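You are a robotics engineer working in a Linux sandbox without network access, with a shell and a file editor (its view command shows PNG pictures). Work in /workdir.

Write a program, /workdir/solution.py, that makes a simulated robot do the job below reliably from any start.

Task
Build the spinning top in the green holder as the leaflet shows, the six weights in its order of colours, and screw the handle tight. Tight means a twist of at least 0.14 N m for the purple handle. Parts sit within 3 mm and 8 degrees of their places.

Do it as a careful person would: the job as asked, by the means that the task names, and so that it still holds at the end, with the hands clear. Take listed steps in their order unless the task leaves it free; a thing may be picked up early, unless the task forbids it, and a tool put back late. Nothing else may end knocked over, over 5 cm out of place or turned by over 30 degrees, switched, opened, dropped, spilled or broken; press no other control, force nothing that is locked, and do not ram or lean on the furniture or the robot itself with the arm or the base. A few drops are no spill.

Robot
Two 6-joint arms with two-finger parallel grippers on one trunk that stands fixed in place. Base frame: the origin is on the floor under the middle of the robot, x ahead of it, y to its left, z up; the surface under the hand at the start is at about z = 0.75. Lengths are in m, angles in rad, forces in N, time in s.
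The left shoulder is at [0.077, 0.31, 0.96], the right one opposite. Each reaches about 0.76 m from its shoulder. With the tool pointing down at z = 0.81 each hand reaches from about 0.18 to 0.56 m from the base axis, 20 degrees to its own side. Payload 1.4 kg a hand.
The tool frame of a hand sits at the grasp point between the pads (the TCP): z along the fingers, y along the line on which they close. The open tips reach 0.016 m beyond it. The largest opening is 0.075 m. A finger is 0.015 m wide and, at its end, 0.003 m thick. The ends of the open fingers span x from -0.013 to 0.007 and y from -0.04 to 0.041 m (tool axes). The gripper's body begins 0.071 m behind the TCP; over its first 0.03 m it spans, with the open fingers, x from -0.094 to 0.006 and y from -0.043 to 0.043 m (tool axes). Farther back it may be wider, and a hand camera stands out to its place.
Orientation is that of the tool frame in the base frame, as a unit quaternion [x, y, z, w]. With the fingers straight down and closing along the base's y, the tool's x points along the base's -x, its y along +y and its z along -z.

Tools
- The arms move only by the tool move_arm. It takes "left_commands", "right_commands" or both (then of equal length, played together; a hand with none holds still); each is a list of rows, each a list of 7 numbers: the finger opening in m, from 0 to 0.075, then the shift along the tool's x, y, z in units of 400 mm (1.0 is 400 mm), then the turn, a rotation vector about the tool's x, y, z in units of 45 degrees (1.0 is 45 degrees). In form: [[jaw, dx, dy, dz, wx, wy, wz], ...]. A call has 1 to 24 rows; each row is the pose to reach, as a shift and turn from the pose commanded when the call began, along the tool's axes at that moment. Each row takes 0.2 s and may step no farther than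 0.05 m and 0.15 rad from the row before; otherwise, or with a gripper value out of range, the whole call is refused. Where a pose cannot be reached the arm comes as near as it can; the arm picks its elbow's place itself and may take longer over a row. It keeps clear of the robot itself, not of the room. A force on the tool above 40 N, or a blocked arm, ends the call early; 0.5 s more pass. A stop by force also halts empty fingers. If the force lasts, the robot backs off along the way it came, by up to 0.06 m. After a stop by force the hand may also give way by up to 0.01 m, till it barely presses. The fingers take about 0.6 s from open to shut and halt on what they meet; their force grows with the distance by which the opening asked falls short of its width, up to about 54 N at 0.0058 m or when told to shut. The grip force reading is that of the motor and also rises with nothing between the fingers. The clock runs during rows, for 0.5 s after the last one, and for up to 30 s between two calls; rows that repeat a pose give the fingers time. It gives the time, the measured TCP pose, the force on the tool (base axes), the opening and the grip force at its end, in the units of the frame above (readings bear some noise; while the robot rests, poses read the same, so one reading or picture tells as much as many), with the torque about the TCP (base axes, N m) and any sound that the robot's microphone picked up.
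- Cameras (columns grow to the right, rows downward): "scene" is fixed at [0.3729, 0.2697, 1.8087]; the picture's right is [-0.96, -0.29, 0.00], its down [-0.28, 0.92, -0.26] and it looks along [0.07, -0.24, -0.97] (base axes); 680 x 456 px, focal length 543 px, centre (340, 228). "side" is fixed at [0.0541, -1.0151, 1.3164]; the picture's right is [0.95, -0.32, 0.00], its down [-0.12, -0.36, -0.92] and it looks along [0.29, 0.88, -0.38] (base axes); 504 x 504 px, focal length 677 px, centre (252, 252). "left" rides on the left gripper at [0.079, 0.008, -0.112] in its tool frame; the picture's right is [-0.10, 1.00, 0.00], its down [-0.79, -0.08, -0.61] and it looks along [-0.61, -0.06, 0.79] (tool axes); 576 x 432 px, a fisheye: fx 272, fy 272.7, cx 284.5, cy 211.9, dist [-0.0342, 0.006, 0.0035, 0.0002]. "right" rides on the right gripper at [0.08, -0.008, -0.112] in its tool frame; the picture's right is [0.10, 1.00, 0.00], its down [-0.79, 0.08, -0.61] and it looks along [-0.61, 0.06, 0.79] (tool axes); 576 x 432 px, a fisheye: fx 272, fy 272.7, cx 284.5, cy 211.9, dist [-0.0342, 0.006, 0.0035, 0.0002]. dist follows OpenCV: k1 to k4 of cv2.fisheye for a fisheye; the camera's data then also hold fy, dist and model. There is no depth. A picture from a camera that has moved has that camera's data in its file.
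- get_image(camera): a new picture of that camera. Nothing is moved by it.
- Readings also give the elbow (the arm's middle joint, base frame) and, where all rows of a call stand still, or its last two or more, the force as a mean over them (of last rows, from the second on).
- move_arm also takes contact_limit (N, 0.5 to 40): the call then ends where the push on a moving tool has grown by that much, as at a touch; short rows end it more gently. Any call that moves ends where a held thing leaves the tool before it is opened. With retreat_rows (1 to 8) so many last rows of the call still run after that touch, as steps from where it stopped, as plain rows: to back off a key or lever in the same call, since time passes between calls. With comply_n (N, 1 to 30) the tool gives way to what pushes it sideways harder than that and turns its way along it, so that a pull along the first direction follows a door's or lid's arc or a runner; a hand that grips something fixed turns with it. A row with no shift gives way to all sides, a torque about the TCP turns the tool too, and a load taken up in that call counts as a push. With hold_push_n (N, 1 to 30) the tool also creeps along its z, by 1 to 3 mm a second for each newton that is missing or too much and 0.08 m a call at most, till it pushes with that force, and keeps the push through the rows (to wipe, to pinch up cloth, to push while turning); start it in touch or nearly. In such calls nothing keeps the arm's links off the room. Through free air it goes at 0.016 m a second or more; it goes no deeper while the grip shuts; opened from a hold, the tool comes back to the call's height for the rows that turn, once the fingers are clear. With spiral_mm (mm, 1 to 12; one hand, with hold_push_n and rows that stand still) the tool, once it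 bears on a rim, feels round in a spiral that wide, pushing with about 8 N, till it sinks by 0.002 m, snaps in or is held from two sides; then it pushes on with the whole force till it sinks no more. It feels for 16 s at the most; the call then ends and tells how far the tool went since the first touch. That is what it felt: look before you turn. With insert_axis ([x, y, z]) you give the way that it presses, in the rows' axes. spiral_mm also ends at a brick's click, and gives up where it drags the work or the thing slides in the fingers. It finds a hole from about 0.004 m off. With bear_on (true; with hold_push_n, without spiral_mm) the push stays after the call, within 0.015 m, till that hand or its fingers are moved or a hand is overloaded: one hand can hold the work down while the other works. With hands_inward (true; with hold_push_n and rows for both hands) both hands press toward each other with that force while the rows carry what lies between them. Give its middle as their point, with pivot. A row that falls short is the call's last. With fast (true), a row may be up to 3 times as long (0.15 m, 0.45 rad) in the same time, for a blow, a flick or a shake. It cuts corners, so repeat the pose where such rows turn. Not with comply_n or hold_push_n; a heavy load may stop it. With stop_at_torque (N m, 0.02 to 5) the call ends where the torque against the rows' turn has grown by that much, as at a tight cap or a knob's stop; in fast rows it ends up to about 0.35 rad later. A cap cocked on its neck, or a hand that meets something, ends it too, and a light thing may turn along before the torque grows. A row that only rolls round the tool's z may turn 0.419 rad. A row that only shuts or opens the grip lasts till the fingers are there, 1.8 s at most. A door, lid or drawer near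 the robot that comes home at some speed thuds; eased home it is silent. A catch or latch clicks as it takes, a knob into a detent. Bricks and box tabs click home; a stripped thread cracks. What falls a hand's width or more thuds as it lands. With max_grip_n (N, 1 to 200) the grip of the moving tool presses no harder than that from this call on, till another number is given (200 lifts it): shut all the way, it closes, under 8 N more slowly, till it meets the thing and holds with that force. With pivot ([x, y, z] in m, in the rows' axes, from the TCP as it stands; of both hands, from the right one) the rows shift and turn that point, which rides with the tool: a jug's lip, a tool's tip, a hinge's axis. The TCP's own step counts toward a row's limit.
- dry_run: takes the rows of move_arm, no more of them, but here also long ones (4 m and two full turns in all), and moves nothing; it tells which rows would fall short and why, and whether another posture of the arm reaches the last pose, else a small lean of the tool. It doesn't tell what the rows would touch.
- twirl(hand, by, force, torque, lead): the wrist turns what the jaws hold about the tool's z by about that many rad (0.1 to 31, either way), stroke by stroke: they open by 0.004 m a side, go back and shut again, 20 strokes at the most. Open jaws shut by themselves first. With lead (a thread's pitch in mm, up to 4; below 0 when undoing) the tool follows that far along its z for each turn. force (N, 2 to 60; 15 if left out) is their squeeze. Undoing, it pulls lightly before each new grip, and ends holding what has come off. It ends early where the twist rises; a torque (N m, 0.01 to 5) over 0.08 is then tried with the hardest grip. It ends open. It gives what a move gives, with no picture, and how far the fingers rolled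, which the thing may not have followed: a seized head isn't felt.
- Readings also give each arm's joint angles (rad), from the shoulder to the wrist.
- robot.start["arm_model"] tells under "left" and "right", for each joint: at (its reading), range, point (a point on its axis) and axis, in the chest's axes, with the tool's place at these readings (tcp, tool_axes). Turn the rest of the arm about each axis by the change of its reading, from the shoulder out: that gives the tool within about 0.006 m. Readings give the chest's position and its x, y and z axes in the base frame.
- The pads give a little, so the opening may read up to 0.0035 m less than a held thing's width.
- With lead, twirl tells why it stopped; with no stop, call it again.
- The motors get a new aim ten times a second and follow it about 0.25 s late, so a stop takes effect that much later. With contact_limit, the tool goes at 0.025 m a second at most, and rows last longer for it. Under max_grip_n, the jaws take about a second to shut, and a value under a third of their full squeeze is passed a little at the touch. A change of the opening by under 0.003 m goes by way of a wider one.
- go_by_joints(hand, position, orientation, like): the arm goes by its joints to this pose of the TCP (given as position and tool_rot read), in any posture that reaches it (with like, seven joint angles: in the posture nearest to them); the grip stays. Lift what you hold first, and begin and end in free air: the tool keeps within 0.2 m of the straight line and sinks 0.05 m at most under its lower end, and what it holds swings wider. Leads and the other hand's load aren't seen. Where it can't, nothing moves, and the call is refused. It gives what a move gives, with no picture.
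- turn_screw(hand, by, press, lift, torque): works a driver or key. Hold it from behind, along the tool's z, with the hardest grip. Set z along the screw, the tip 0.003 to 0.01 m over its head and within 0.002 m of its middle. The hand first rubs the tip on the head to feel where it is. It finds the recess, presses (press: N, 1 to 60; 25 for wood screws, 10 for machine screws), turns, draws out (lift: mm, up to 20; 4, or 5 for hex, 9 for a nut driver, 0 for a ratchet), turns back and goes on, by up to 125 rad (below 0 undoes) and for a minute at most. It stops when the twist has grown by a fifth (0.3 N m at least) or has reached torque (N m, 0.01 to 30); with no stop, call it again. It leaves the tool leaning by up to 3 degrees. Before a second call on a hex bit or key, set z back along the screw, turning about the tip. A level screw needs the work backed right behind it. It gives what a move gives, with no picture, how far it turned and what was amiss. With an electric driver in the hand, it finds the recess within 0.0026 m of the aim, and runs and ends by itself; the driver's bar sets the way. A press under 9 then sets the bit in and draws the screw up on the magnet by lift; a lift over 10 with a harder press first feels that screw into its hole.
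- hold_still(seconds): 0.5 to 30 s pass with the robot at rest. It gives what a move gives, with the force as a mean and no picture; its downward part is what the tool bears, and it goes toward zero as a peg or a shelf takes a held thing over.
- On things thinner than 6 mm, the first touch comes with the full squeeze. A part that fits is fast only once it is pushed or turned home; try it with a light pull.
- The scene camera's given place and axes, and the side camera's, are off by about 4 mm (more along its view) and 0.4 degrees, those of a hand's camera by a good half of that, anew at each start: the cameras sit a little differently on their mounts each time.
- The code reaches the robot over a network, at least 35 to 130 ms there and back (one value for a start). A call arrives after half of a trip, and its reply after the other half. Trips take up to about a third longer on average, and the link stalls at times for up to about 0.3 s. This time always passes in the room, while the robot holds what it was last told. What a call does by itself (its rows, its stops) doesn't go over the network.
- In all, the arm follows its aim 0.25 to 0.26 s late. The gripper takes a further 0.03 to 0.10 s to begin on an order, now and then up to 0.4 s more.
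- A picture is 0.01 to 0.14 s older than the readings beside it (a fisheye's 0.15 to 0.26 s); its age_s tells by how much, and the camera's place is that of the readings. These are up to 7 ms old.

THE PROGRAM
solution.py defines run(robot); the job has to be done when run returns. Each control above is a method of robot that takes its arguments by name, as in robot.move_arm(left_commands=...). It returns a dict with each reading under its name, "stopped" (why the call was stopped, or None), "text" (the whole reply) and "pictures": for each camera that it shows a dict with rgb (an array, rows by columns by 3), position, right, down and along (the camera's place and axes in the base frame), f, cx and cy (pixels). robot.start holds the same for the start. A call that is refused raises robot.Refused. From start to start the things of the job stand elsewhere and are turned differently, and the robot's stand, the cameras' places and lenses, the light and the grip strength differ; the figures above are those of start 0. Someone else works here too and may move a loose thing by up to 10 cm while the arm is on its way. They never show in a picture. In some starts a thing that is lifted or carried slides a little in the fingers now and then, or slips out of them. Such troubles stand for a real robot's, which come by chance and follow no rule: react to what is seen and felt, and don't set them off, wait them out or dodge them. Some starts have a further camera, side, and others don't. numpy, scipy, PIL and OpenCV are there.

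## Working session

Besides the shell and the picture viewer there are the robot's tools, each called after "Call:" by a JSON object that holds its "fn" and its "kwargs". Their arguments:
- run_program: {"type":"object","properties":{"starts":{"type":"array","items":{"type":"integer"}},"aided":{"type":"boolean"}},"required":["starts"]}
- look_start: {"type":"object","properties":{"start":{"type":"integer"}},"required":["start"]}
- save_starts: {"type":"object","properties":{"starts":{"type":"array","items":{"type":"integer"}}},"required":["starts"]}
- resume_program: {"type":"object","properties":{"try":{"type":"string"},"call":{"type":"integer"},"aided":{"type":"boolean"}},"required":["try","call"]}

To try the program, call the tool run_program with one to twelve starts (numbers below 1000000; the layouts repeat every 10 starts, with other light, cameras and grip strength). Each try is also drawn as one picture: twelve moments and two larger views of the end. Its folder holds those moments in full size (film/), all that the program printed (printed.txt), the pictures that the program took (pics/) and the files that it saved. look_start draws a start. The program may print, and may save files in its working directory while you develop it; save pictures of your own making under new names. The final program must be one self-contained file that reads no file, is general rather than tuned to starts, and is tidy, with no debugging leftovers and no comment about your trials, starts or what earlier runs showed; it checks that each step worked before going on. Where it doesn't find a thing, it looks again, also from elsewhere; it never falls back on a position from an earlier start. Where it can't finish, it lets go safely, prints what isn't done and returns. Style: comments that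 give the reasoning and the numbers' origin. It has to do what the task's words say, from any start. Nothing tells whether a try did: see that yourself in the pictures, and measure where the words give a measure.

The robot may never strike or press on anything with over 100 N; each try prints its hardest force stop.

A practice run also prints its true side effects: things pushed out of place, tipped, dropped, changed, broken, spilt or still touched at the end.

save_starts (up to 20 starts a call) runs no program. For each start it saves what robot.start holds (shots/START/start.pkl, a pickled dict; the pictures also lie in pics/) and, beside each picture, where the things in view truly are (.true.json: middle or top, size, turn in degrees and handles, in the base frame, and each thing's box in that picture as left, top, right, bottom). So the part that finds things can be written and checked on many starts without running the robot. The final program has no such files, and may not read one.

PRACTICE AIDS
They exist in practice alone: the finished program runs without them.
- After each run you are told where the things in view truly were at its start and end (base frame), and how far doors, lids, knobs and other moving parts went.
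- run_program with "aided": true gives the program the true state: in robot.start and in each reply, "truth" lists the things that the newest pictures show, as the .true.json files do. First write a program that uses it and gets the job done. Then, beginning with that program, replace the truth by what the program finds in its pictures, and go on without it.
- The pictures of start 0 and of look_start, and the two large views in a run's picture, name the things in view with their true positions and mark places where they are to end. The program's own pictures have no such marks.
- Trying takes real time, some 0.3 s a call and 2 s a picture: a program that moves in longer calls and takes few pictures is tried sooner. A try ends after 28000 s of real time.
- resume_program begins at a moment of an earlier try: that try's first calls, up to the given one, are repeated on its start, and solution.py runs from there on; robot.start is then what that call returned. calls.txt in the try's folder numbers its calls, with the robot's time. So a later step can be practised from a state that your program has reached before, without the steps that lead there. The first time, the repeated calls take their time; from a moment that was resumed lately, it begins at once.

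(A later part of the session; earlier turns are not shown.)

```bash
cd /workdir && cat build.sh && ./build.sh final && wc -l solution.py && sed -n 1,330p solution.py | cut -c1-160
```

```text
#!/bin/bash
# ./build.sh final | dev [resume.pkl] [experiment.py]
cd /workdir
if [ "$1" = final ]; then cat src/p*.py | grep -v '#DBG$' | sed 's/#FIN //' > solution.py
else ( cat src/p*.py; echo "RESUME='$2'"; cat src/x_dev.py $3 ) > solution.py; fi
python -m py_compile solution.py && wc -l solution.py
1958 solution.py
1958 solution.py
from contextlib import suppress
from functools import cache, cached_property
from types import SimpleNamespace

import cv2
import numpy as np
from numpy.linalg import inv
from scipy import ndimage
from scipy.spatial.transform import Rotation

MM = 1e-3
DEG = np.pi / 180
TABLE = 0.75  # The table top defines the level z = 0.75 of the frame that the program works in.
UP = np.array([0.0, 0.0, 1.0])


# ---------------------------------------------------------------- geometry

def rotv(vector):
    return cv2.Rodrigues(np.asarray(vector, float))[0]


def logr(R):
    return Rotation.from_matrix(R).as_rotvec()


def unit(v):
    return v / (np.linalg.norm(v, axis=-1, keepdims=True) + 1e-12)


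def wrap(angle, period=2 * np.pi):
    return (angle + period / 2) % period - period / 2


def heading(angle):
    return np.stack([np.cos(angle), np.sin(angle), 0 * angle], -1)


def pose(R=None, p=None):
    T = np.eye(4)
    if R is not None:
        T[:3, :3] = R
    if p is not None:
        T[:3, 3] = p
    return T


def apply(T, points):
    return np.asarray(points, float) @ T[:3, :3].T + T[:3, 3]


def shifted(T, shift):
    return pose(T[:3, :3], T[:3, 3] + shift)


def nudged(T, x):
    """T shifted by x[:3] and turned about its own origin by x[3:], both in the outer axes."""
    return pose(rotv(x[3:]) @ T[:3, :3], T[:3, 3] + x[:3])


def gap(A, B):
    """The nudge that takes B to A."""
    return np.r_[A[:3, 3] - B[:3, 3], logr(A[:3, :3] @ B[:3, :3].T)]


def upright(position, yaw=0.0):
    return pose(rotv(yaw * UP), position)


def yaw_of(T):
    return np.arctan2(T[1, 0] - T[0, 1], T[0, 0] + T[1, 1])


def tilt_of(T):
    return np.arccos(np.clip(T[2, 2], -1, 1))


def lying(T):
    return tilt_of(T) > 40 * DEG


def tool_axes(yaw, lean=0.0):
    """Fingers down and closing level, then swung out by `lean` toward the heading `yaw`."""
    return rotv(yaw * UP) @ rotv([0, -lean, 0]) @ np.diag([-1.0, 1.0, -1.0])


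class Chain:
    """An arm's kinematics as read, and a model of how the true arm differs from the readings.

    The 22 numbers of `flaw` are: six joint offsets, the give of the four loaded joints under
    gravity, a nudge of the arm's foot and a nudge of the camera on its mount.
    """

    USED = [0, 1, 3, 4, 5, 6]  # The third of the seven listed joints has no range.
    SPREAD = np.r_[np.array([0.7, 0.7, 0.7, 4, 3, 4]) * DEG,  # "2 to 6 degrees", mostly in the wrist
                   np.array([0.05, 0.1, 0.4, 0.7]) * DEG,     # per N m
                   [25 * MM] * 3, [0.3 * DEG, 1.0 * DEG, 0.2 * DEG],
                   [2.5 * MM] * 3, [0.25 * DEG] * 3]          # "a good half" of 4 mm and 0.4 degrees

    def __init__(self, model, chest_position, chest_axes):
        chest = np.array(chest_axes, float).T
        self.at = np.array(model["at"])[self.USED]
        self.range = np.array(model["range"])[self.USED]
        self.point = np.array(model["point"])[self.USED] @ chest.T + chest_position
        self.axis = unit(np.array(model["axis"])[self.USED] @ chest.T)
        axes = Rotation.from_matrix(chest @ np.array(model["tool_axes"]).T).as_matrix()
        self.tool = pose(axes, chest @ model["tcp"] + chest_position)
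        self.flaw = np.zeros(22)
        # Whatever the single flaws are, together they leave the TCP only some millimetres off.
        slope = self.true_pose(self.at, self.tool)[1][:3]
        self.prior = np.diag(self.SPREAD ** -2.0) + slope.T @ slope / (10 * MM) ** 2

    def forward(self, q):
        """The tool's pose, and a point on each joint's axis and its direction."""
        R, t = np.eye(3), np.zeros(3)
        points, axes = np.empty((6, 3)), np.empty((6, 3))
        for i in range(6):
            points[i], axes[i] = R @ self.point[i] + t, R @ self.axis[i]
            R = R @ rotv(self.axis[i] * (q[i] - self.at[i]))
            t = points[i] - R @ self.point[i]
        return pose(R, t) @ self.tool, points, axes

    @staticmethod
    def jacobian(place, points, axes):
        arm = place - points
        a, b = [1, 2, 0], [2, 0, 1]
        return np.vstack([(axes[:, a] * arm[:, b] - axes[:, b] * arm[:, a]).T, axes.T])

    @staticmethod
    def gravity(T, points, axes):
        """Gravity's torque on joints 2 to 5. The masses (kg) are guesses: the fitted give scales them."""
        middles = np.array([(points[1] + points[2]) / 2, (points[2] + points[3]) / 2, points[4],
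                            apply(T, [-0.044, 0, -0.1])])
        weights = 9.8 * np.triu(np.tile([1.4, 1.0, 0.8, 0.9], (4, 1)))
        lever = weights @ middles - weights.sum(1)[:, None] * points[1:5]
        return lever[:, 0] * axes[1:5, 1] - lever[:, 1] * axes[1:5, 0]

    def true_pose(self, q, read=None, mount=None):
        """Where the tool (or, with its mount, the camera) truly is, and the slope of that by the flaws."""
        T, points, axes = self.forward(q)
        load = self.gravity(T, points, axes)
        bent, points, axes = self.forward(q + self.flaw[:6] + np.r_[0, self.flaw[6:10] * load, 0])
        if read is not None:  # The pose is read more finely than the joint angles.
            bent = bent @ inv(T) @ read
        R = rotv(self.flaw[13:16])
        foot = pose(R, self.point[0] - R @ self.point[0] + self.flaw[10:13])
        true = foot @ bent
        slope = np.zeros((6, 22))
        if mount is not None:
            slope[:3, 16:19] = slope[3:, 19:22] = true[:3, :3]
            true = true @ nudged(mount, self.flaw[16:])
        slope[:, :6] = self.jacobian(true[:3, 3], apply(foot, points), axes @ R.T)
        slope[:, 6:10] = slope[:, 1:5] * load
        slope[:3, 10:13] = np.eye(3)
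        slope[:, 13:16] = self.jacobian(true[:3, 3], self.point[:1], np.eye(3))
        return true, slope

    def solve(self, goal, q, spare=0.04):
        """Joint readings at which the tool truly has the pose `goal`, or None if there are none with that much to spare."""
        R = rotv(self.flaw[13:16])
        goal = inv(pose(R, self.point[0] - R @ self.point[0] + self.flaw[10:13])) @ goal
        # Both the read and the true angle must stay in range.
        low = self.range[:, 0] + np.maximum(self.flaw[:6], 0) + spare
        high = self.range[:, 1] + np.minimum(self.flaw[:6], 0) - spare
        low[2] = 0.48 + 3 * spare  # At 0.24 rad the elbow is straight; near there the arm shakes and the force reads wild.
        q = np.clip(q + self.flaw[:6], low, high)
        for _ in range(40):
            T, points, axes = self.forward(q)
            miss = np.r_[goal[:3, 3] - T[:3, 3], 0.2 * cv2.Rodrigues(goal[:3, :3] @ T[:3, :3].T)[0].ravel()]
            if miss @ miss < (0.05 * MM) ** 2:
                return q - self.flaw[:6] - np.r_[0, self.flaw[6:10] * self.gravity(T, points, axes), 0]
            J = self.jacobian(T[:3, 3], points, axes)
            J[3:] *= 0.2
            step = np.linalg.solve(J.T @ J + (1e-6 + 0.05 * miss @ miss) * np.eye(6), J.T @ miss)
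            before, q = q, np.clip(q + step * min(1, 0.5 / np.abs(step).max()), low, high)
            if np.abs(q - before).max() < 2e-5:
                break
        return None


# ---------------------------------------------------------------- cameras and their true poses

def sample(image, uv):
    """Values of an image at pixel positions of any shape."""
    flat = np.asarray(uv, np.float32).reshape(-1, 2)
    grid = np.vstack([flat, np.zeros((256 - len(flat) % 256, 2), np.float32)]).reshape(-1, 256, 2)
    out = cv2.remap(image, grid, None, cv2.INTER_LINEAR, borderMode=cv2.BORDER_REPLICATE).astype(np.float32, copy=False)
    return out.reshape((-1,) + image.shape[2:])[:len(flat)].reshape(np.shape(uv)[:-1] + image.shape[2:])


# Hue from and to in degrees, least saturation and least value against the table's. Under all lights
# the parts' hues lie near red 0, orange 20, yellow 47, green 140, blue 221 and purple 250.
HUES = {"red": (-22, 10, 0.28, 0.3), "orange": (10, 33, 0.5, 0.2), "yellow": (36, 62, 0.4, 0.3),
        "green": (105, 175, 0.28, 0.05), "blue": (208, 235, 0.36, 0.2), "purple": (238, 285, 0.28, 0.12),
        "olive": (60, 150, 0.12, 0.02)}
# A finger's wedge at several z of the tool: the x of its sloping back, and its thickness.
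FINGER = np.array([(-62, -96, 27), (-47, -94, 27), (-37, -60, 21), (-22, -38, 12), (-14, -31, 8), (3, -15, 4.5),
                   (15.5, -4, 3)]).T * MM
GAMMA = 2.2  # The usual tone curve of a camera.
PAD = np.array([0, 0, 8 * MM])  # The middle of the pads' ends, in the tool frame.


def level_grid(z, step):
    """Points on a level all over what the hands can reach in front of the robot."""
    x, y = np.meshgrid(np.arange(0.12, 0.84, step), np.arange(-0.46, 0.5, step))
    return np.dstack([x, y, np.full_like(x, z)])


def stressed(rgb):
    """Colours with hue stressed over brightness, so that edges of parts outdo those of shadows."""
    return 1.3 * rgb - 0.7 * rgb.mean(-1, keepdims=True)


def edge_directions(image):
    """Cosine and sine of twice each pixel's gradient angle, fading out where there is only noise."""
    gx, gy = cv2.Sobel(image, -1, 1, 0) / 8, cv2.Sobel(image, -1, 0, 1) / 8
    xx, yy, xy = (gx * gx).sum(2), (gy * gy).sum(2), (gx * gy).sum(2)
    level = 0.5 * (xx + yy + cv2.dilate(xx + yy, np.ones((3, 3)))) + 2.0 ** 2
    return np.dstack([xx - yy, 2 * xy]) / level[..., None]


class Camera:
    """A picture with its lens. T is the camera's pose: x right, y down, z along its view."""

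    def __init__(self, picture):
        self.rgb = np.asarray(picture["rgb"])
        self.h, self.w = self.rgb.shape[:2]
        axes = np.array([picture["right"], picture["down"], picture["along"]], float).T
        self.T = pose(Rotation.from_matrix(axes).as_matrix(), picture["position"])
        self.f = np.array([picture["f"], picture.get("fy", picture["f"])], float)
        self.c = np.array([picture["cx"], picture["cy"]], float)
        self.fisheye = picture.get("model") == "fisheye"
        self.k = np.array(picture["dist"], float) if self.fisheye else None
        self.mount, self.jaw = None, None  # For a hand's camera: its pose in the tool frame, and the opening.

    def bend(self, angle):
        s = angle * angle
        return 1 + s * (self.k[0] + s * (self.k[1] + s * (self.k[2] + s * self.k[3])))

    def project(self, points):
        X = (np.asarray(points, float) - self.T[:3, 3]) @ self.T[:3, :3]
        if not self.fisheye:
            return X[..., :2] / np.maximum(X[..., 2:], MM) * self.f + self.c
        r = np.hypot(X[..., :1], X[..., 1:2]) + 1e-12
        angle = np.arctan2(r, X[..., 2:])
        return X[..., :2] / r * angle * self.bend(angle) * self.f + self.c

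    def rays(self, uv):
        m = (np.asarray(uv, float) - self.c) / self.f
        if not self.fisheye:
            return unit(np.concatenate([m, np.ones_like(m[..., :1])], -1)) @ self.T[:3, :3].T
        angle = bent = np.linalg.norm(m, axis=-1, keepdims=True)
        for _ in range(6):
            angle = bent / self.bend(angle)
        return np.concatenate([unit(m) * np.sin(angle), np.cos(angle)], -1) @ self.T[:3, :3].T

    def on_level(self, uv, z):
        d = self.rays(uv)
        return self.T[:3, 3] + d * ((z - self.T[2, 3]) / np.minimum(d[..., 2:], -1e-3))

    def slopes(self, points):
        """The points' pixels and the slopes (n, 2, 3) of these by the points' positions."""
        uv = self.project(points[:, None] + 1e-5 * np.eye(4, 3))
        return uv[:, 3], ((uv[:, :3] - uv[:, 3:]) / 1e-5).transpose(0, 2, 1)

    def covers(self, uv, margin=3):
        inside = (uv >= margin).all(-1) & (uv <= [self.w - 1 - margin, self.h - 1 - margin]).all(-1)
        if self.fisheye:  # Its picture circle is about as wide as the picture.
            inside &= np.linalg.norm(uv - self.c, axis=-1) < self.w / 2 - 6 - margin
        return inside

    def behind_fingers(self, points, margin=1.5 * MM):
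        if self.mount is None:
            return np.zeros(len(points), bool)
        eye, p = self.mount[:3, 3], apply(self.mount @ inv(self.T), points)
        ray = p - eye
        hidden = -ray[:, 0] > ray[:, 2] * np.tan(53 * DEG)  # Rays flatter than this meet the gripper's body.
        for z in np.r_[np.arange(-62, 0, 4), np.arange(0, 17.1, 1.7)] * MM:
            x, y = (eye + ray * ((z - eye[2]) / np.maximum(ray[:, 2:], MM)))[:, :2].T
            back, thickness = np.interp(z, FINGER[0], FINGER[1]), np.interp(z, FINGER[0], FINGER[2])
            out = np.abs(y) - self.jaw / 2
            hidden |= (z < p[:, 2]) & (x > back - margin) & (x < 7 * MM + margin) & (out > -margin) & (out < thickness + margin)
        return hidden

    @cached_property
    def colours(self):
        """For each colour, where the picture shows it. The table in front of the robot serves as white."""
        rgb = cv2.GaussianBlur(self.rgb.astype(np.float32), (0, 0), 0.7)
        uv = self.project(level_grid(TABLE, 10 * MM)[15:-15, 15:-15])
        table = sample(rgb, uv[self.covers(uv)]) if self.covers(uv).sum() > 50 else rgb[::8, ::8].reshape(-1, 3)
        white = np.median(table[table.mean(1) >= 0.6 * np.percentile(table.mean(1), 90)], 0)
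        hue, saturation, value = cv2.split(cv2.cvtColor(rgb / (white + 1), cv2.COLOR_RGB2HSV))
        masks = {"dark": value < 0.5, "pale or shaded": (saturation < 0.33) & (value > 0.2)}
        for name, (low, high, least, dark) in HUES.items():
            tinted = ((hue - low) % 360 < high - low) & (saturation > least)
            masks[name], masks[name + " or shaded"] = tinted & (value > dark), tinted & (value > dark / 3)
        return {name: mask.astype(np.uint8) for name, mask in masks.items()}

    @cached_property
    def contrast(self):
        return stressed(cv2.GaussianBlur(self.rgb.astype(np.float32), (0, 0), 0.7))

    @cached_property
    def light(self):
        """The picture without its tone curve, under which blur would shift every edge toward its dark side."""
        return cv2.GaussianBlur((self.rgb.astype(np.float32) / 255) ** GAMMA, (0, 0), 0.7)

    @cached_property
    def grain(self):
        return edge_directions(self.contrast)

    def same_as(self, other):
        """Whether another picture shows the same, but for grain and brightness."""
        a, b = (np.log(cv2.GaussianBlur(each.rgb[:self.h // 2].mean(2), (0, 0), 1.5) + 20) for each in (self, other))
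        return (np.abs(a - b - np.median(a - b)) > 0.15).mean() < 0.005

    def shrink(self):
        """Frees what was derived from the picture."""
        for name in ("colours", "contrast", "light", "grain"):
            self.__dict__.pop(name, None)

    def specks(self):
        """Pixels of small dark spots on even, light ground: the stains of the table top."""
        rgb = cv2.GaussianBlur(self.rgb.astype(np.float32), (0, 0), 1.0)
        grey = np.log(rgb.mean(2) + 4)
        spot = cv2.GaussianBlur(grey, (0, 0), 2.6) - cv2.GaussianBlur(grey, (0, 0), 0.6)
        grain = cv2.medianBlur(np.clip(np.abs(spot) * 4000, 0, 255).astype(np.uint8), 25) / 4000 * 1.48
        v, u = np.nonzero((spot == cv2.dilate(spot, np.ones((7, 7)))) & (spot > np.maximum(4.5 * grain, 0.012)))
        keep = self.covers(np.c_[u, v], 8)
        u, v = u[keep], v[keep]
```

```bash
cd /workdir && sed -n 330,700p solution.py | cut -c1-170
```

```text
        u, v = u[keep], v[keep]
        around = np.c_[u, v][:, None] + (7 if self.fisheye else 5) * heading(np.arange(20) * np.pi / 10)[:, :2]
        ring, colour = sample(grey, around), sample(rgb, around)
        ground = (ring + np.roll(ring, 10, 1)) / 2  # Opposite pairs cancel the slope of a soft shadow.
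        keep = ((np.ptp(ground, axis=1) < 0.6 * (ground.mean(1) - grey[v, u]) + 0.01) & (np.ptp(ring, axis=1) < 0.3)
                & ((np.ptp(colour, axis=2) / (colour.max(2) + 1)).max(1) < 0.45)
                & (colour.mean((1, 2)) > 0.33 * np.percentile(rgb[::8, ::8].mean(2), 90)))
        u, v = u[keep], v[keep]
        return np.c_[u + summit(spot[v, u - 1], spot[v, u], spot[v, u + 1]),
                     v + summit(spot[v - 1, u], spot[v, u], spot[v + 1, u])]


def summit(before, at, after):
    """Where the parabola through three samples peaks, counted from the middle one."""
    return (before - after) / (2 * np.minimum(before + after - 2 * at, -1e-9))


class Shot:
    """One picture in the survey: which specks it shows, and where the readings say it was taken."""

    PLAY = 0.1 * DEG  # What a joint is off from pose to pose beyond the modelled flaws.

    def __init__(self, camera, chain=None, q=None, read=None, loaded=False):
        self.camera, self.chain, self.q, self.read = camera, chain, q, read
        self.given = camera.T.copy()
        # A hand that touches something bends unread, and then it takes more specks to tell its pose.
        self.play, self.least = (6 * self.PLAY, 7) if loaded else (self.PLAY, 4)
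        self.ids, self.uv = np.zeros(0, int), np.zeros((0, 2))

    def expected(self):
        """The camera's expected pose, its slope by the arm's flaws, and the covariance left over."""
        if self.chain is None:  # A fixed camera: about 4 mm, more along its view, and 0.4 degrees.
            spread = np.diag(np.r_[[4 * MM] * 3, [0.4 * DEG] * 3] ** 2)
            spread[:3, :3] += np.outer(self.given[:3, 2], self.given[:3, 2]) * (10 * MM) ** 2
            return self.given, np.zeros((6, 0)), spread
        T, slope = self.chain.true_pose(self.q, self.read, inv(self.read) @ self.given)
        joints = slope[:, :6] * self.play * np.array([1.1, 0.6, 0.6, 0.8, 0.8, 1.1])
        return T, slope, joints @ joints.T + np.diag(np.r_[[0.15 * MM] * 3, [0.02 * DEG] * 3] ** 2)


class Survey:
    """Finds the cameras' true poses and the arms' flaws from the specks on the table.

    The readings are some degrees off, far more than the parts' play allows. So the specks' places,
    all pictures' poses and both arms' flaws are fitted together (a bundle adjustment).
    """

    def __init__(self, chains):
        self.chains, self.shots = chains, []
        self.places, self.sightings = np.zeros((0, 3)), np.zeros(0, int)
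        self.head = 22 * len(chains)
        self.pinned = False  # Once things have been measured in it, the map must not drift as a whole.
        self.adjust()

    def columns(self, shot, ids):
        flaws = [] if shot.chain is None else 22 * self.chains.index(shot.chain) + np.arange(22)
        return np.r_[flaws, (self.head + 2 * ids[:, None] + np.arange(2)).ravel()].astype(int)

    def add(self, shot, pioneer=False):
        """Sets the true pose of the shot's camera; returns how many known specks it shows.

        A picture that shows none is left out, unless it is to break new ground as a pioneer.
        """
        camera = shot.camera
        camera.T = shot.expected()[0]
        uv = camera.specks()
        if camera.fisheye:  # Farther off it mostly sees things that are not the table.
            uv = uv[np.linalg.norm(camera.on_level(uv, TABLE) - camera.T[:3, 3], axis=1) < 0.55]
        ids, new = self.recognise(shot, uv)
        known = int((ids >= 0).sum())
        if known < shot.least:  # So few may match by chance.
            known, ids[:] = 0, -1
            if not pioneer:
                return 0
        new &= camera.fisheye
        ids[new] = len(self.places) + np.arange(new.sum())
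        self.places = np.vstack([self.places, camera.on_level(uv[new], TABLE)])
        self.sightings = np.r_[self.sightings, np.zeros(new.sum(), int)]
        shot.ids, shot.uv = ids[ids >= 0], uv[ids >= 0]
        self.sightings[shot.ids] += 1
        for earlier in self.shots[:-2]:
            earlier.camera.shrink()
        self.shots.append(shot)
        self.forget()
        for _ in range(6):
            if self.adjust() < 1 * MM:
                break
        return known

    def forget(self):
        """A speck that twelve more pictures have not shown again was grain, or not on the table."""
        if len(self.shots) > 12:
            keep = np.ones(len(self.places), bool)
            old = self.shots[-13].ids
            keep[old] = self.sightings[old] > 1
            number = np.cumsum(keep) - 1
            for shot in self.shots:
                shot.ids, shot.uv = number[shot.ids[keep[shot.ids]]], shot.uv[keep[shot.ids]]
            self.places, self.sightings = self.places[keep], self.sightings[keep]

    def recognise(self, shot, uv):
        """For each spot, the number of the speck that it is (or -1), and whether it is a new one.

        All specks look alike, so pairs of guesses are tried and the shift of the whole pattern
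        that most other spots agree with wins.
        """
        camera = shot.camera
        ids, new = np.full(len(uv), -1), np.ones(len(uv), bool)
        shown = np.nonzero(camera.covers(camera.project(self.places), -20))[0]
        if len(shown) < 4 or len(uv) < 4:
            return ids, new
        _, slope, spread = shot.expected()
        at, by_place, by_pose = self.pixel_slopes(camera, shown)
        columns = self.columns(shot, shown)
        by_state = np.hstack([by_pose @ slope, by_place])
        state = self.covariance[np.ix_(columns, columns)]
        doubt = by_state @ state @ by_state.T + by_pose @ spread @ by_pose.T
        # The eight largest modes move the pattern as a whole; the rest is each speck's own doubt.
        values, vectors = np.linalg.eigh(doubt)
        modes = (vectors[:, -8:] * np.sqrt(np.maximum(values[-8:], 0))).reshape(-1, 2, 8)
        each = np.arange(len(shown))
        whole = doubt.reshape(len(shown), 2, -1, 2)[each, :, each] + 0.35 ** 2 * np.eye(2)
        own = inv(whole - modes @ modes.transpose(0, 2, 1))
        miss = uv[None] - at[:, None]
        speck, spot = np.nonzero(np.einsum("msi,mij,msj->ms", miss, inv(whole), miss) < 25)
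        if len(speck) < 4:
            return ids, new
        white = np.linalg.cholesky(own[speck]).transpose(0, 2, 1)
        A, b = white @ modes[speck], (white @ miss[speck, spot][..., None])[..., 0]
        H, g = (A.transpose(0, 2, 1) @ A).reshape(-1, 64), np.einsum("kij,ki->kj", A, b)
        tries = int(np.clip(len(speck) ** 2 / 8, 100, 4000))
        weights = np.zeros((tries, len(speck)))
        weights[np.arange(tries)[:, None], np.random.default_rng(0).integers(len(speck), size=(tries, 2))] = 1
        for tolerance in (10, 6, 4, 3, 3, 3):
            x = np.linalg.solve((weights @ H).reshape(-1, 8, 8) + np.eye(8), (weights @ g)[..., None])[..., 0]
            error = (((x @ A.reshape(-1, 8).T).reshape(tries, -1, 2) - b) ** 2).sum(2)
            weights = np.maximum(1 - error / tolerance ** 2, 0) ** 2
        best = (np.maximum(9 - error, 0).sum(1) - 0.5 * (x ** 2).sum(1)).argmax()
        miss -= (modes @ x[best])[:, None]
        error = np.einsum("msi,mij,msj->ms", miss, own, miss)
        nearest = error.argmin(0)
        same = (error.min(0) < 12) & (error.argmin(1)[nearest] == np.arange(len(uv)))
        ids[same] = shown[nearest[same]]
        return ids, error.min(0) > 50

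    def pixel_slopes(self, camera, ids):
        """Pixels of specks, and their slopes by the specks' places and by a nudge of the camera."""
        at, D = camera.slopes(self.places[ids])
        by_pose = np.concatenate([-D, np.cross(D, (self.places[ids] - camera.T[:3, 3])[:, None])], -1)
        by_place = np.zeros((len(ids), 2, len(ids), 2))
        by_place[np.arange(len(ids)), :, np.arange(len(ids))] = D[:, :, :2]
        return at, by_place.reshape(2 * len(ids), 2 * len(ids)), by_pose.reshape(-1, 6)

    def adjust(self):
        """One Gauss-Newton step, with each picture's pose eliminated; returns the largest shift."""
        size = self.head + 2 * len(self.places)
        H, g, later = np.eye(size), np.zeros(size), []
        for i, chain in enumerate(self.chains):
            part = slice(22 * i, 22 * i + 22)
            H[part, part], g[part] = chain.prior, -chain.prior @ chain.flaw
        for shot in self.shots:
            T, slope, spread = shot.expected()
            at, by_place, by_pose = self.pixel_slopes(shot.camera, shot.ids)
            miss = (shot.uv - at).ravel()
            # A spot is good to 0.2 px. It counts less the worse it fits once the pose has followed.
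            rest = miss - by_pose @ np.linalg.solve(by_pose.T @ by_pose + np.eye(6), by_pose.T @ miss)
            rest = (rest.reshape(-1, 2) ** 2).sum(1)
            weight = np.repeat(1 / 0.2 / np.sqrt(1 + (rest / 0.6 ** 2) ** 2), 2)
            white = np.linalg.cholesky(inv(spread)).T
            A = np.block([[by_pose * weight[:, None], np.zeros((len(miss), slope.shape[1])), by_place * weight[:, None]],
                          [white, -white @ slope, np.zeros((6, by_place.shape[1]))]])
            Hs, gs = A.T @ A, A.T @ np.r_[miss * weight, white @ gap(T, shot.camera.T)]
            follow = np.linalg.solve(Hs[:6, :6], np.c_[Hs[:6, 6:], gs[:6]])
            columns = self.columns(shot, shot.ids)
            H[np.ix_(columns, columns)] += Hs[6:, 6:] - Hs[6:, :6] @ follow[:, :-1]
            g[columns] += gs[6:] - Hs[6:, :6] @ follow[:, -1]
            later.append((shot.camera, columns, follow))
        if self.pinned:
            share = (self.sightings / self.sightings.sum())[:, None]
            around = np.cross(UP, self.places - (share * self.places).sum(0)) / 0.2
            drift = np.array([(share * way)[:, :2].ravel() for way in (*np.eye(3)[:2], around)]) / (0.05 * MM)
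            H[self.head:, self.head:] += drift.T @ drift
        self.covariance = inv(H)
        x = self.covariance @ g
        for i, chain in enumerate(self.chains):
            chain.flaw += x[22 * i:22 * i + 22]
        self.places[:, :2] += x[self.head:].reshape(-1, 2)
        largest = 0.0
        for camera, columns, follow in later:
            step = follow[:, -1] - follow[:, :-1] @ x[columns]
            camera.T = nudged(camera.T, step)
            largest = max(largest, np.linalg.norm(step[:3]) + 0.3 * np.linalg.norm(step[3:]))
        return largest


# ---------------------------------------------------------------- the parts' shapes

def girth(points, six):
    """The radius of the circle, or of the hexagon with a corner on x, that passes through each point."""
    x, y = np.abs(points[:, 0]), np.abs(points[:, 1])
    return np.maximum(x + y / np.sqrt(3), y * 2 / np.sqrt(3)) if six else np.hypot(x, y)


class Piece:
    """A round or six-sided tube, given by its outer and inner (height, radius) profiles in mm."""

    def __init__(self, outer, inner=None, six=(False, False), centre=(0, 0, 0), rims=None):
        self.walls = [(np.array(p, float) * MM, s) for p, s in zip((outer, inner), six) if p is not None]
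        self.centre = np.array(centre, float) * MM
        self.rims = rims  # The heights (mm) at which the profiles have sharp edges; None for all.
        self.fixed = self.fixed_edges()

    def contains(self, points, grow=0.0):
        outer = self.walls[0][0]
        p = points - self.centre
        found = ((p[..., 2] > outer[0, 0] - grow) & (p[..., 2] < outer[-1, 0] + grow)
                 & (p[..., 0] ** 2 + p[..., 1] ** 2 < (outer[:, 1].max() + grow) ** 2))
        p = p[found]
        inside = np.ones(len(p), bool)
        for (profile, six), side in zip(self.walls, (1, -1)):
            inside &= side * (np.interp(p[:, 2], *profile.T) - girth(p, six)) > -grow
        found[found] = inside
        return found

    @staticmethod
    def line(a, b):
        n = max(1, int(np.linalg.norm(b - a) / (1.5 * MM)))
        return np.c_[a + (np.arange(n)[:, None] + 0.5) / n * (b - a), np.tile(unit(b - a), (n, 1))]

    def fixed_edges(self):
        edges = [np.zeros((0, 6))]
        for inner, (profile, six) in enumerate(self.walls):
            corners = heading(np.arange(7) * 60 * DEG)[:, None] * profile[:, 1:] + profile[:, :1] * UP
            for i, (z, r) in enumerate(profile):
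                if six and i and not inner:
                    edges += [self.line(*corners[k, i - 1:i + 1]) for k in range(6)]
                if r < 2.5 * MM or not (self.rims is None or np.isclose(z / MM, self.rims).any()):
                    continue
                if six:
                    edges += [self.line(*corners[k:k + 2, i]) for k in range(6)]
                else:
                    a = np.linspace(0, 2 * np.pi, 12 * int(np.sqrt(r / MM) + 0.7), endpoint=False)
                    edges.append(np.c_[r * heading(a) + z * UP, heading(a + np.pi / 2)])
        return np.vstack(edges)

    def edges(self, eye):
        """Rows of a point and a direction on its sharp edges and on its outline as seen from `eye`."""
        edges, eye = [self.fixed], eye - self.centre
        profile, six = self.walls[0]
        for (z0, r0), (z1, r1) in zip(profile, [] if six else profile[1:]):
            cosine = (r0 + (r1 - r0) / (z1 - z0) * (eye[2] - z0)) / np.hypot(*eye[:2])
            for side in (1, -1) if abs(cosine) < 0.9 else ():
                out = heading(np.arctan2(eye[1], eye[0]) + side * np.arccos(cosine))
                edges.append(self.line(r0 * out + z0 * UP, r1 * out + z1 * UP))
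        return np.vstack(edges) + np.r_[self.centre, 0, 0, 0]


class Shape:
    """A part, standing as it does in the top, with its origin in the middle of its foot."""

    def __init__(self, pieces, six_fold=False, stands=True, lies=(), usual=0.6):
        self.pieces, self.six_fold = pieces, six_fold
        self.usual = usual  # The share of its edges that a picture of it in the fingers usually shows.
        self.height, self.radius = np.vstack([piece.walls[0][0] for piece in pieces]).max(0)
        self.middle = self.height / 2 * UP
        self.reach = np.hypot(self.radius, self.height / 2)
        self.skin = np.vstack([piece.edges(np.array([1.0, 0, 0]))[::3, :3] for piece in pieces])
        # Points well inside the main piece: in any picture they fall on the part's own colour.
        profile = pieces[0].walls[0][0]
        z = np.linspace(profile[0, 0], profile[-1, 0], 52)[6:-6]
        self.body = 0.6 * np.interp(z, *profile.T)[:, None] * heading(2.4 * np.arange(40)) + z[:, None] * UP
        self.centre = np.average(z, weights=np.interp(z, *profile.T) ** 2) * UP
        # The ways in which it rests, with its centre over the origin. For each way of lying,
        # `lies` gives the two (height, radius) points in mm that touch the table.
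        self.rests = [np.eye(4)] if stands else []
        for (z0, r0), (z1, r1) in np.array(lies) * MM:
            R = rotv([np.arctan2(z1 - z0, r1 - r0), 0, 0])
            self.rests.append(pose(R, np.r_[-(R @ self.centre)[:2], -(R @ [0, -r0, z0])[2]]))

    def hides(self, points, eye, grow):
        """Whether it lies between each point and the eye, all in its own frame."""
        hidden = np.zeros(len(points), bool)
        toward = unit(eye - points)
        nearest = np.clip(((self.middle - points) * toward).sum(1), 0, np.linalg.norm(eye - points, axis=1))
        near = np.linalg.norm(points + nearest[:, None] * toward - self.middle, axis=1) < self.reach + 3 * MM
        if near.any():
            steps = np.arange(0.8 * MM, 2 * self.reach, 1.2 * MM + max(grow, 0))
            far = np.maximum(nearest[near, None] - self.reach, 0) + steps
            along = points[near, None] + far[..., None] * toward[near, None]
            hidden[near] = np.any([piece.contains(along, grow).any(1) for piece in self.pieces], 0)
        return hidden

    def edges(self, eye):
        edges = np.vstack([piece.edges(eye) for piece in self.pieces])
        return edges[~self.hides(edges[:, :3], eye, -0.1 * MM)]

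    def distance(self, points):
        """Roughly how far each point is from its outside; below zero if within."""
        least = np.full(len(points), np.inf)
        for piece in self.pieces:
            (profile, six), p = piece.walls[0], points - piece.centre
            across = girth(p, six) - np.interp(p[:, 2], *profile.T)
            along = np.maximum(profile[0, 0] - p[:, 2], p[:, 2] - profile[-1, 0])
            least = np.minimum(least, np.maximum(across * (0.87 if six else 1), along))
        return least


# The parts' measures in mm, taken from hand-camera pictures from many sides. Radii of six-sided
# walls go to the corners.
CUPS = 40.3 * heading(-np.arange(6) * 60 * DEG)  # clockwise, seen from above
HOLDER = Shape([Piece([(6, 29.3), (52, 29.3)], [(22, 9.8), (52, 21.4)], six=(False, True), rims=[6, 52]),
                Piece([(0, 46.1), (6, 46.1)])], six_fold=True)
CONE = Shape([Piece([(0, 2.6), (98.6, 40.7)], [(20, 0), (86, 27), (87, 33), (98.6, 38)], (True, True), rims=[98.6]),
              Piece([(60, 3.9), (153.9, 3.9), (155.7, 2.5)], rims=[155.7])],
             six_fold=True, stands=False, lies=[[(0, 2.3), (98.6, 35.3)]])
RING = Shape([Piece([(0, 17), (15.3, 33.6)], [(0, 8.1), (2.7, 8.1), (4.6, 12.9), (15.2, 27)], six=(True, False),
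                    rims=[2.7, 4.6, 15.3])], six_fold=True, usual=0.45)
ROTOR = Shape([Piece([(5, 57.6), (9, 57.7)]), Piece([(9, 12), (32.4, 12)], [(10, 4.5), (32.4, 4.5)], rims=[9, 32.4])]
              + [Piece([(9, 14.6), (18, 14.6)], [(9, 11.6), (18, 12.5)], centre=cup) for cup in CUPS],
              six_fold=True, usual=0.55)
WEIGHT = Shape([Piece([(0, 10), (1, 11), (21, 11), (22, 10)])], lies=[[(1, 11), (21, 11)], [(0, 10), (1, 11)]])
COVER = Shape([Piece([(0, 54.2), (3, 54.2)], rims=[3]),
               Piece([(3, 12), (16, 12)], [(4, 4.5), (16, 4.5)], rims=[3, 16])], usual=0.5)
HANDLE = Shape([Piece([(0, 13.3), (14.1, 13.3), (20, 7.8), (42, 7.8), (46, 9.2), (53, 8.7), (56, 4)], rims=[0, 14.1, 53])],
               lies=[[(14.1, 13.3), (53, 8.7)]], usual=0.55)


class Thing:
    """One part of the job. T is its pose as last seen, or None while it isn't found."""

    def __init__(self, name, shape, colour):
        self.name, self.shape, self.colour = name, shape, colour
        self.T = None
        self.built_in = False

    @property
    def centre(self):
        return apply(self.T, self.shape.centre)


# ---------------------------------------------------------------- finding and measuring the parts

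# Scores: a part that is there gets 0.4 to 0.8, a place where it is not gets less than 0.2.
SURE, LIKELY = 0.45, 0.27


def hidden_by(things, points, eye):
    hidden = np.zeros(len(points), bool)
    for thing in things:
        if thing.T is not None and isinstance(thing.shape, Shape) and not hidden.all():
            back = inv(thing.T)
            hidden[~hidden] = thing.shape.hides(apply(back, points[~hidden]), apply(back, eye), 0.7 * MM)
    return hidden


def in_sight(camera, points, others):
    """Which points the picture shows, with neither the fingers nor one of the other things before them."""
    shown = camera.covers(camera.project(points), 4) & ~camera.behind_fingers(points)
    shown[shown] = ~hidden_by(others, points[shown], camera.T[:3, 3])
    return shown


def outline(shape, T, camera, others):
    """The edge points that a picture should show of a part: positions, pixels, normals and pixel slopes."""
    edges = shape.edges(apply(inv(T), camera.T[:3, 3]))
    edges = edges[in_sight(camera, apply(T, edges[:, :3]), others)]
    points = apply(T, edges[:, :3])
    uv, slopes = camera.slopes(points)
    along = unit(np.einsum("nij,nj->ni", slopes, edges[:, 3:] @ T[:3, :3].T))
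    return points, uv, np.c_[-along[:, 1], along[:, 0]], slopes
```

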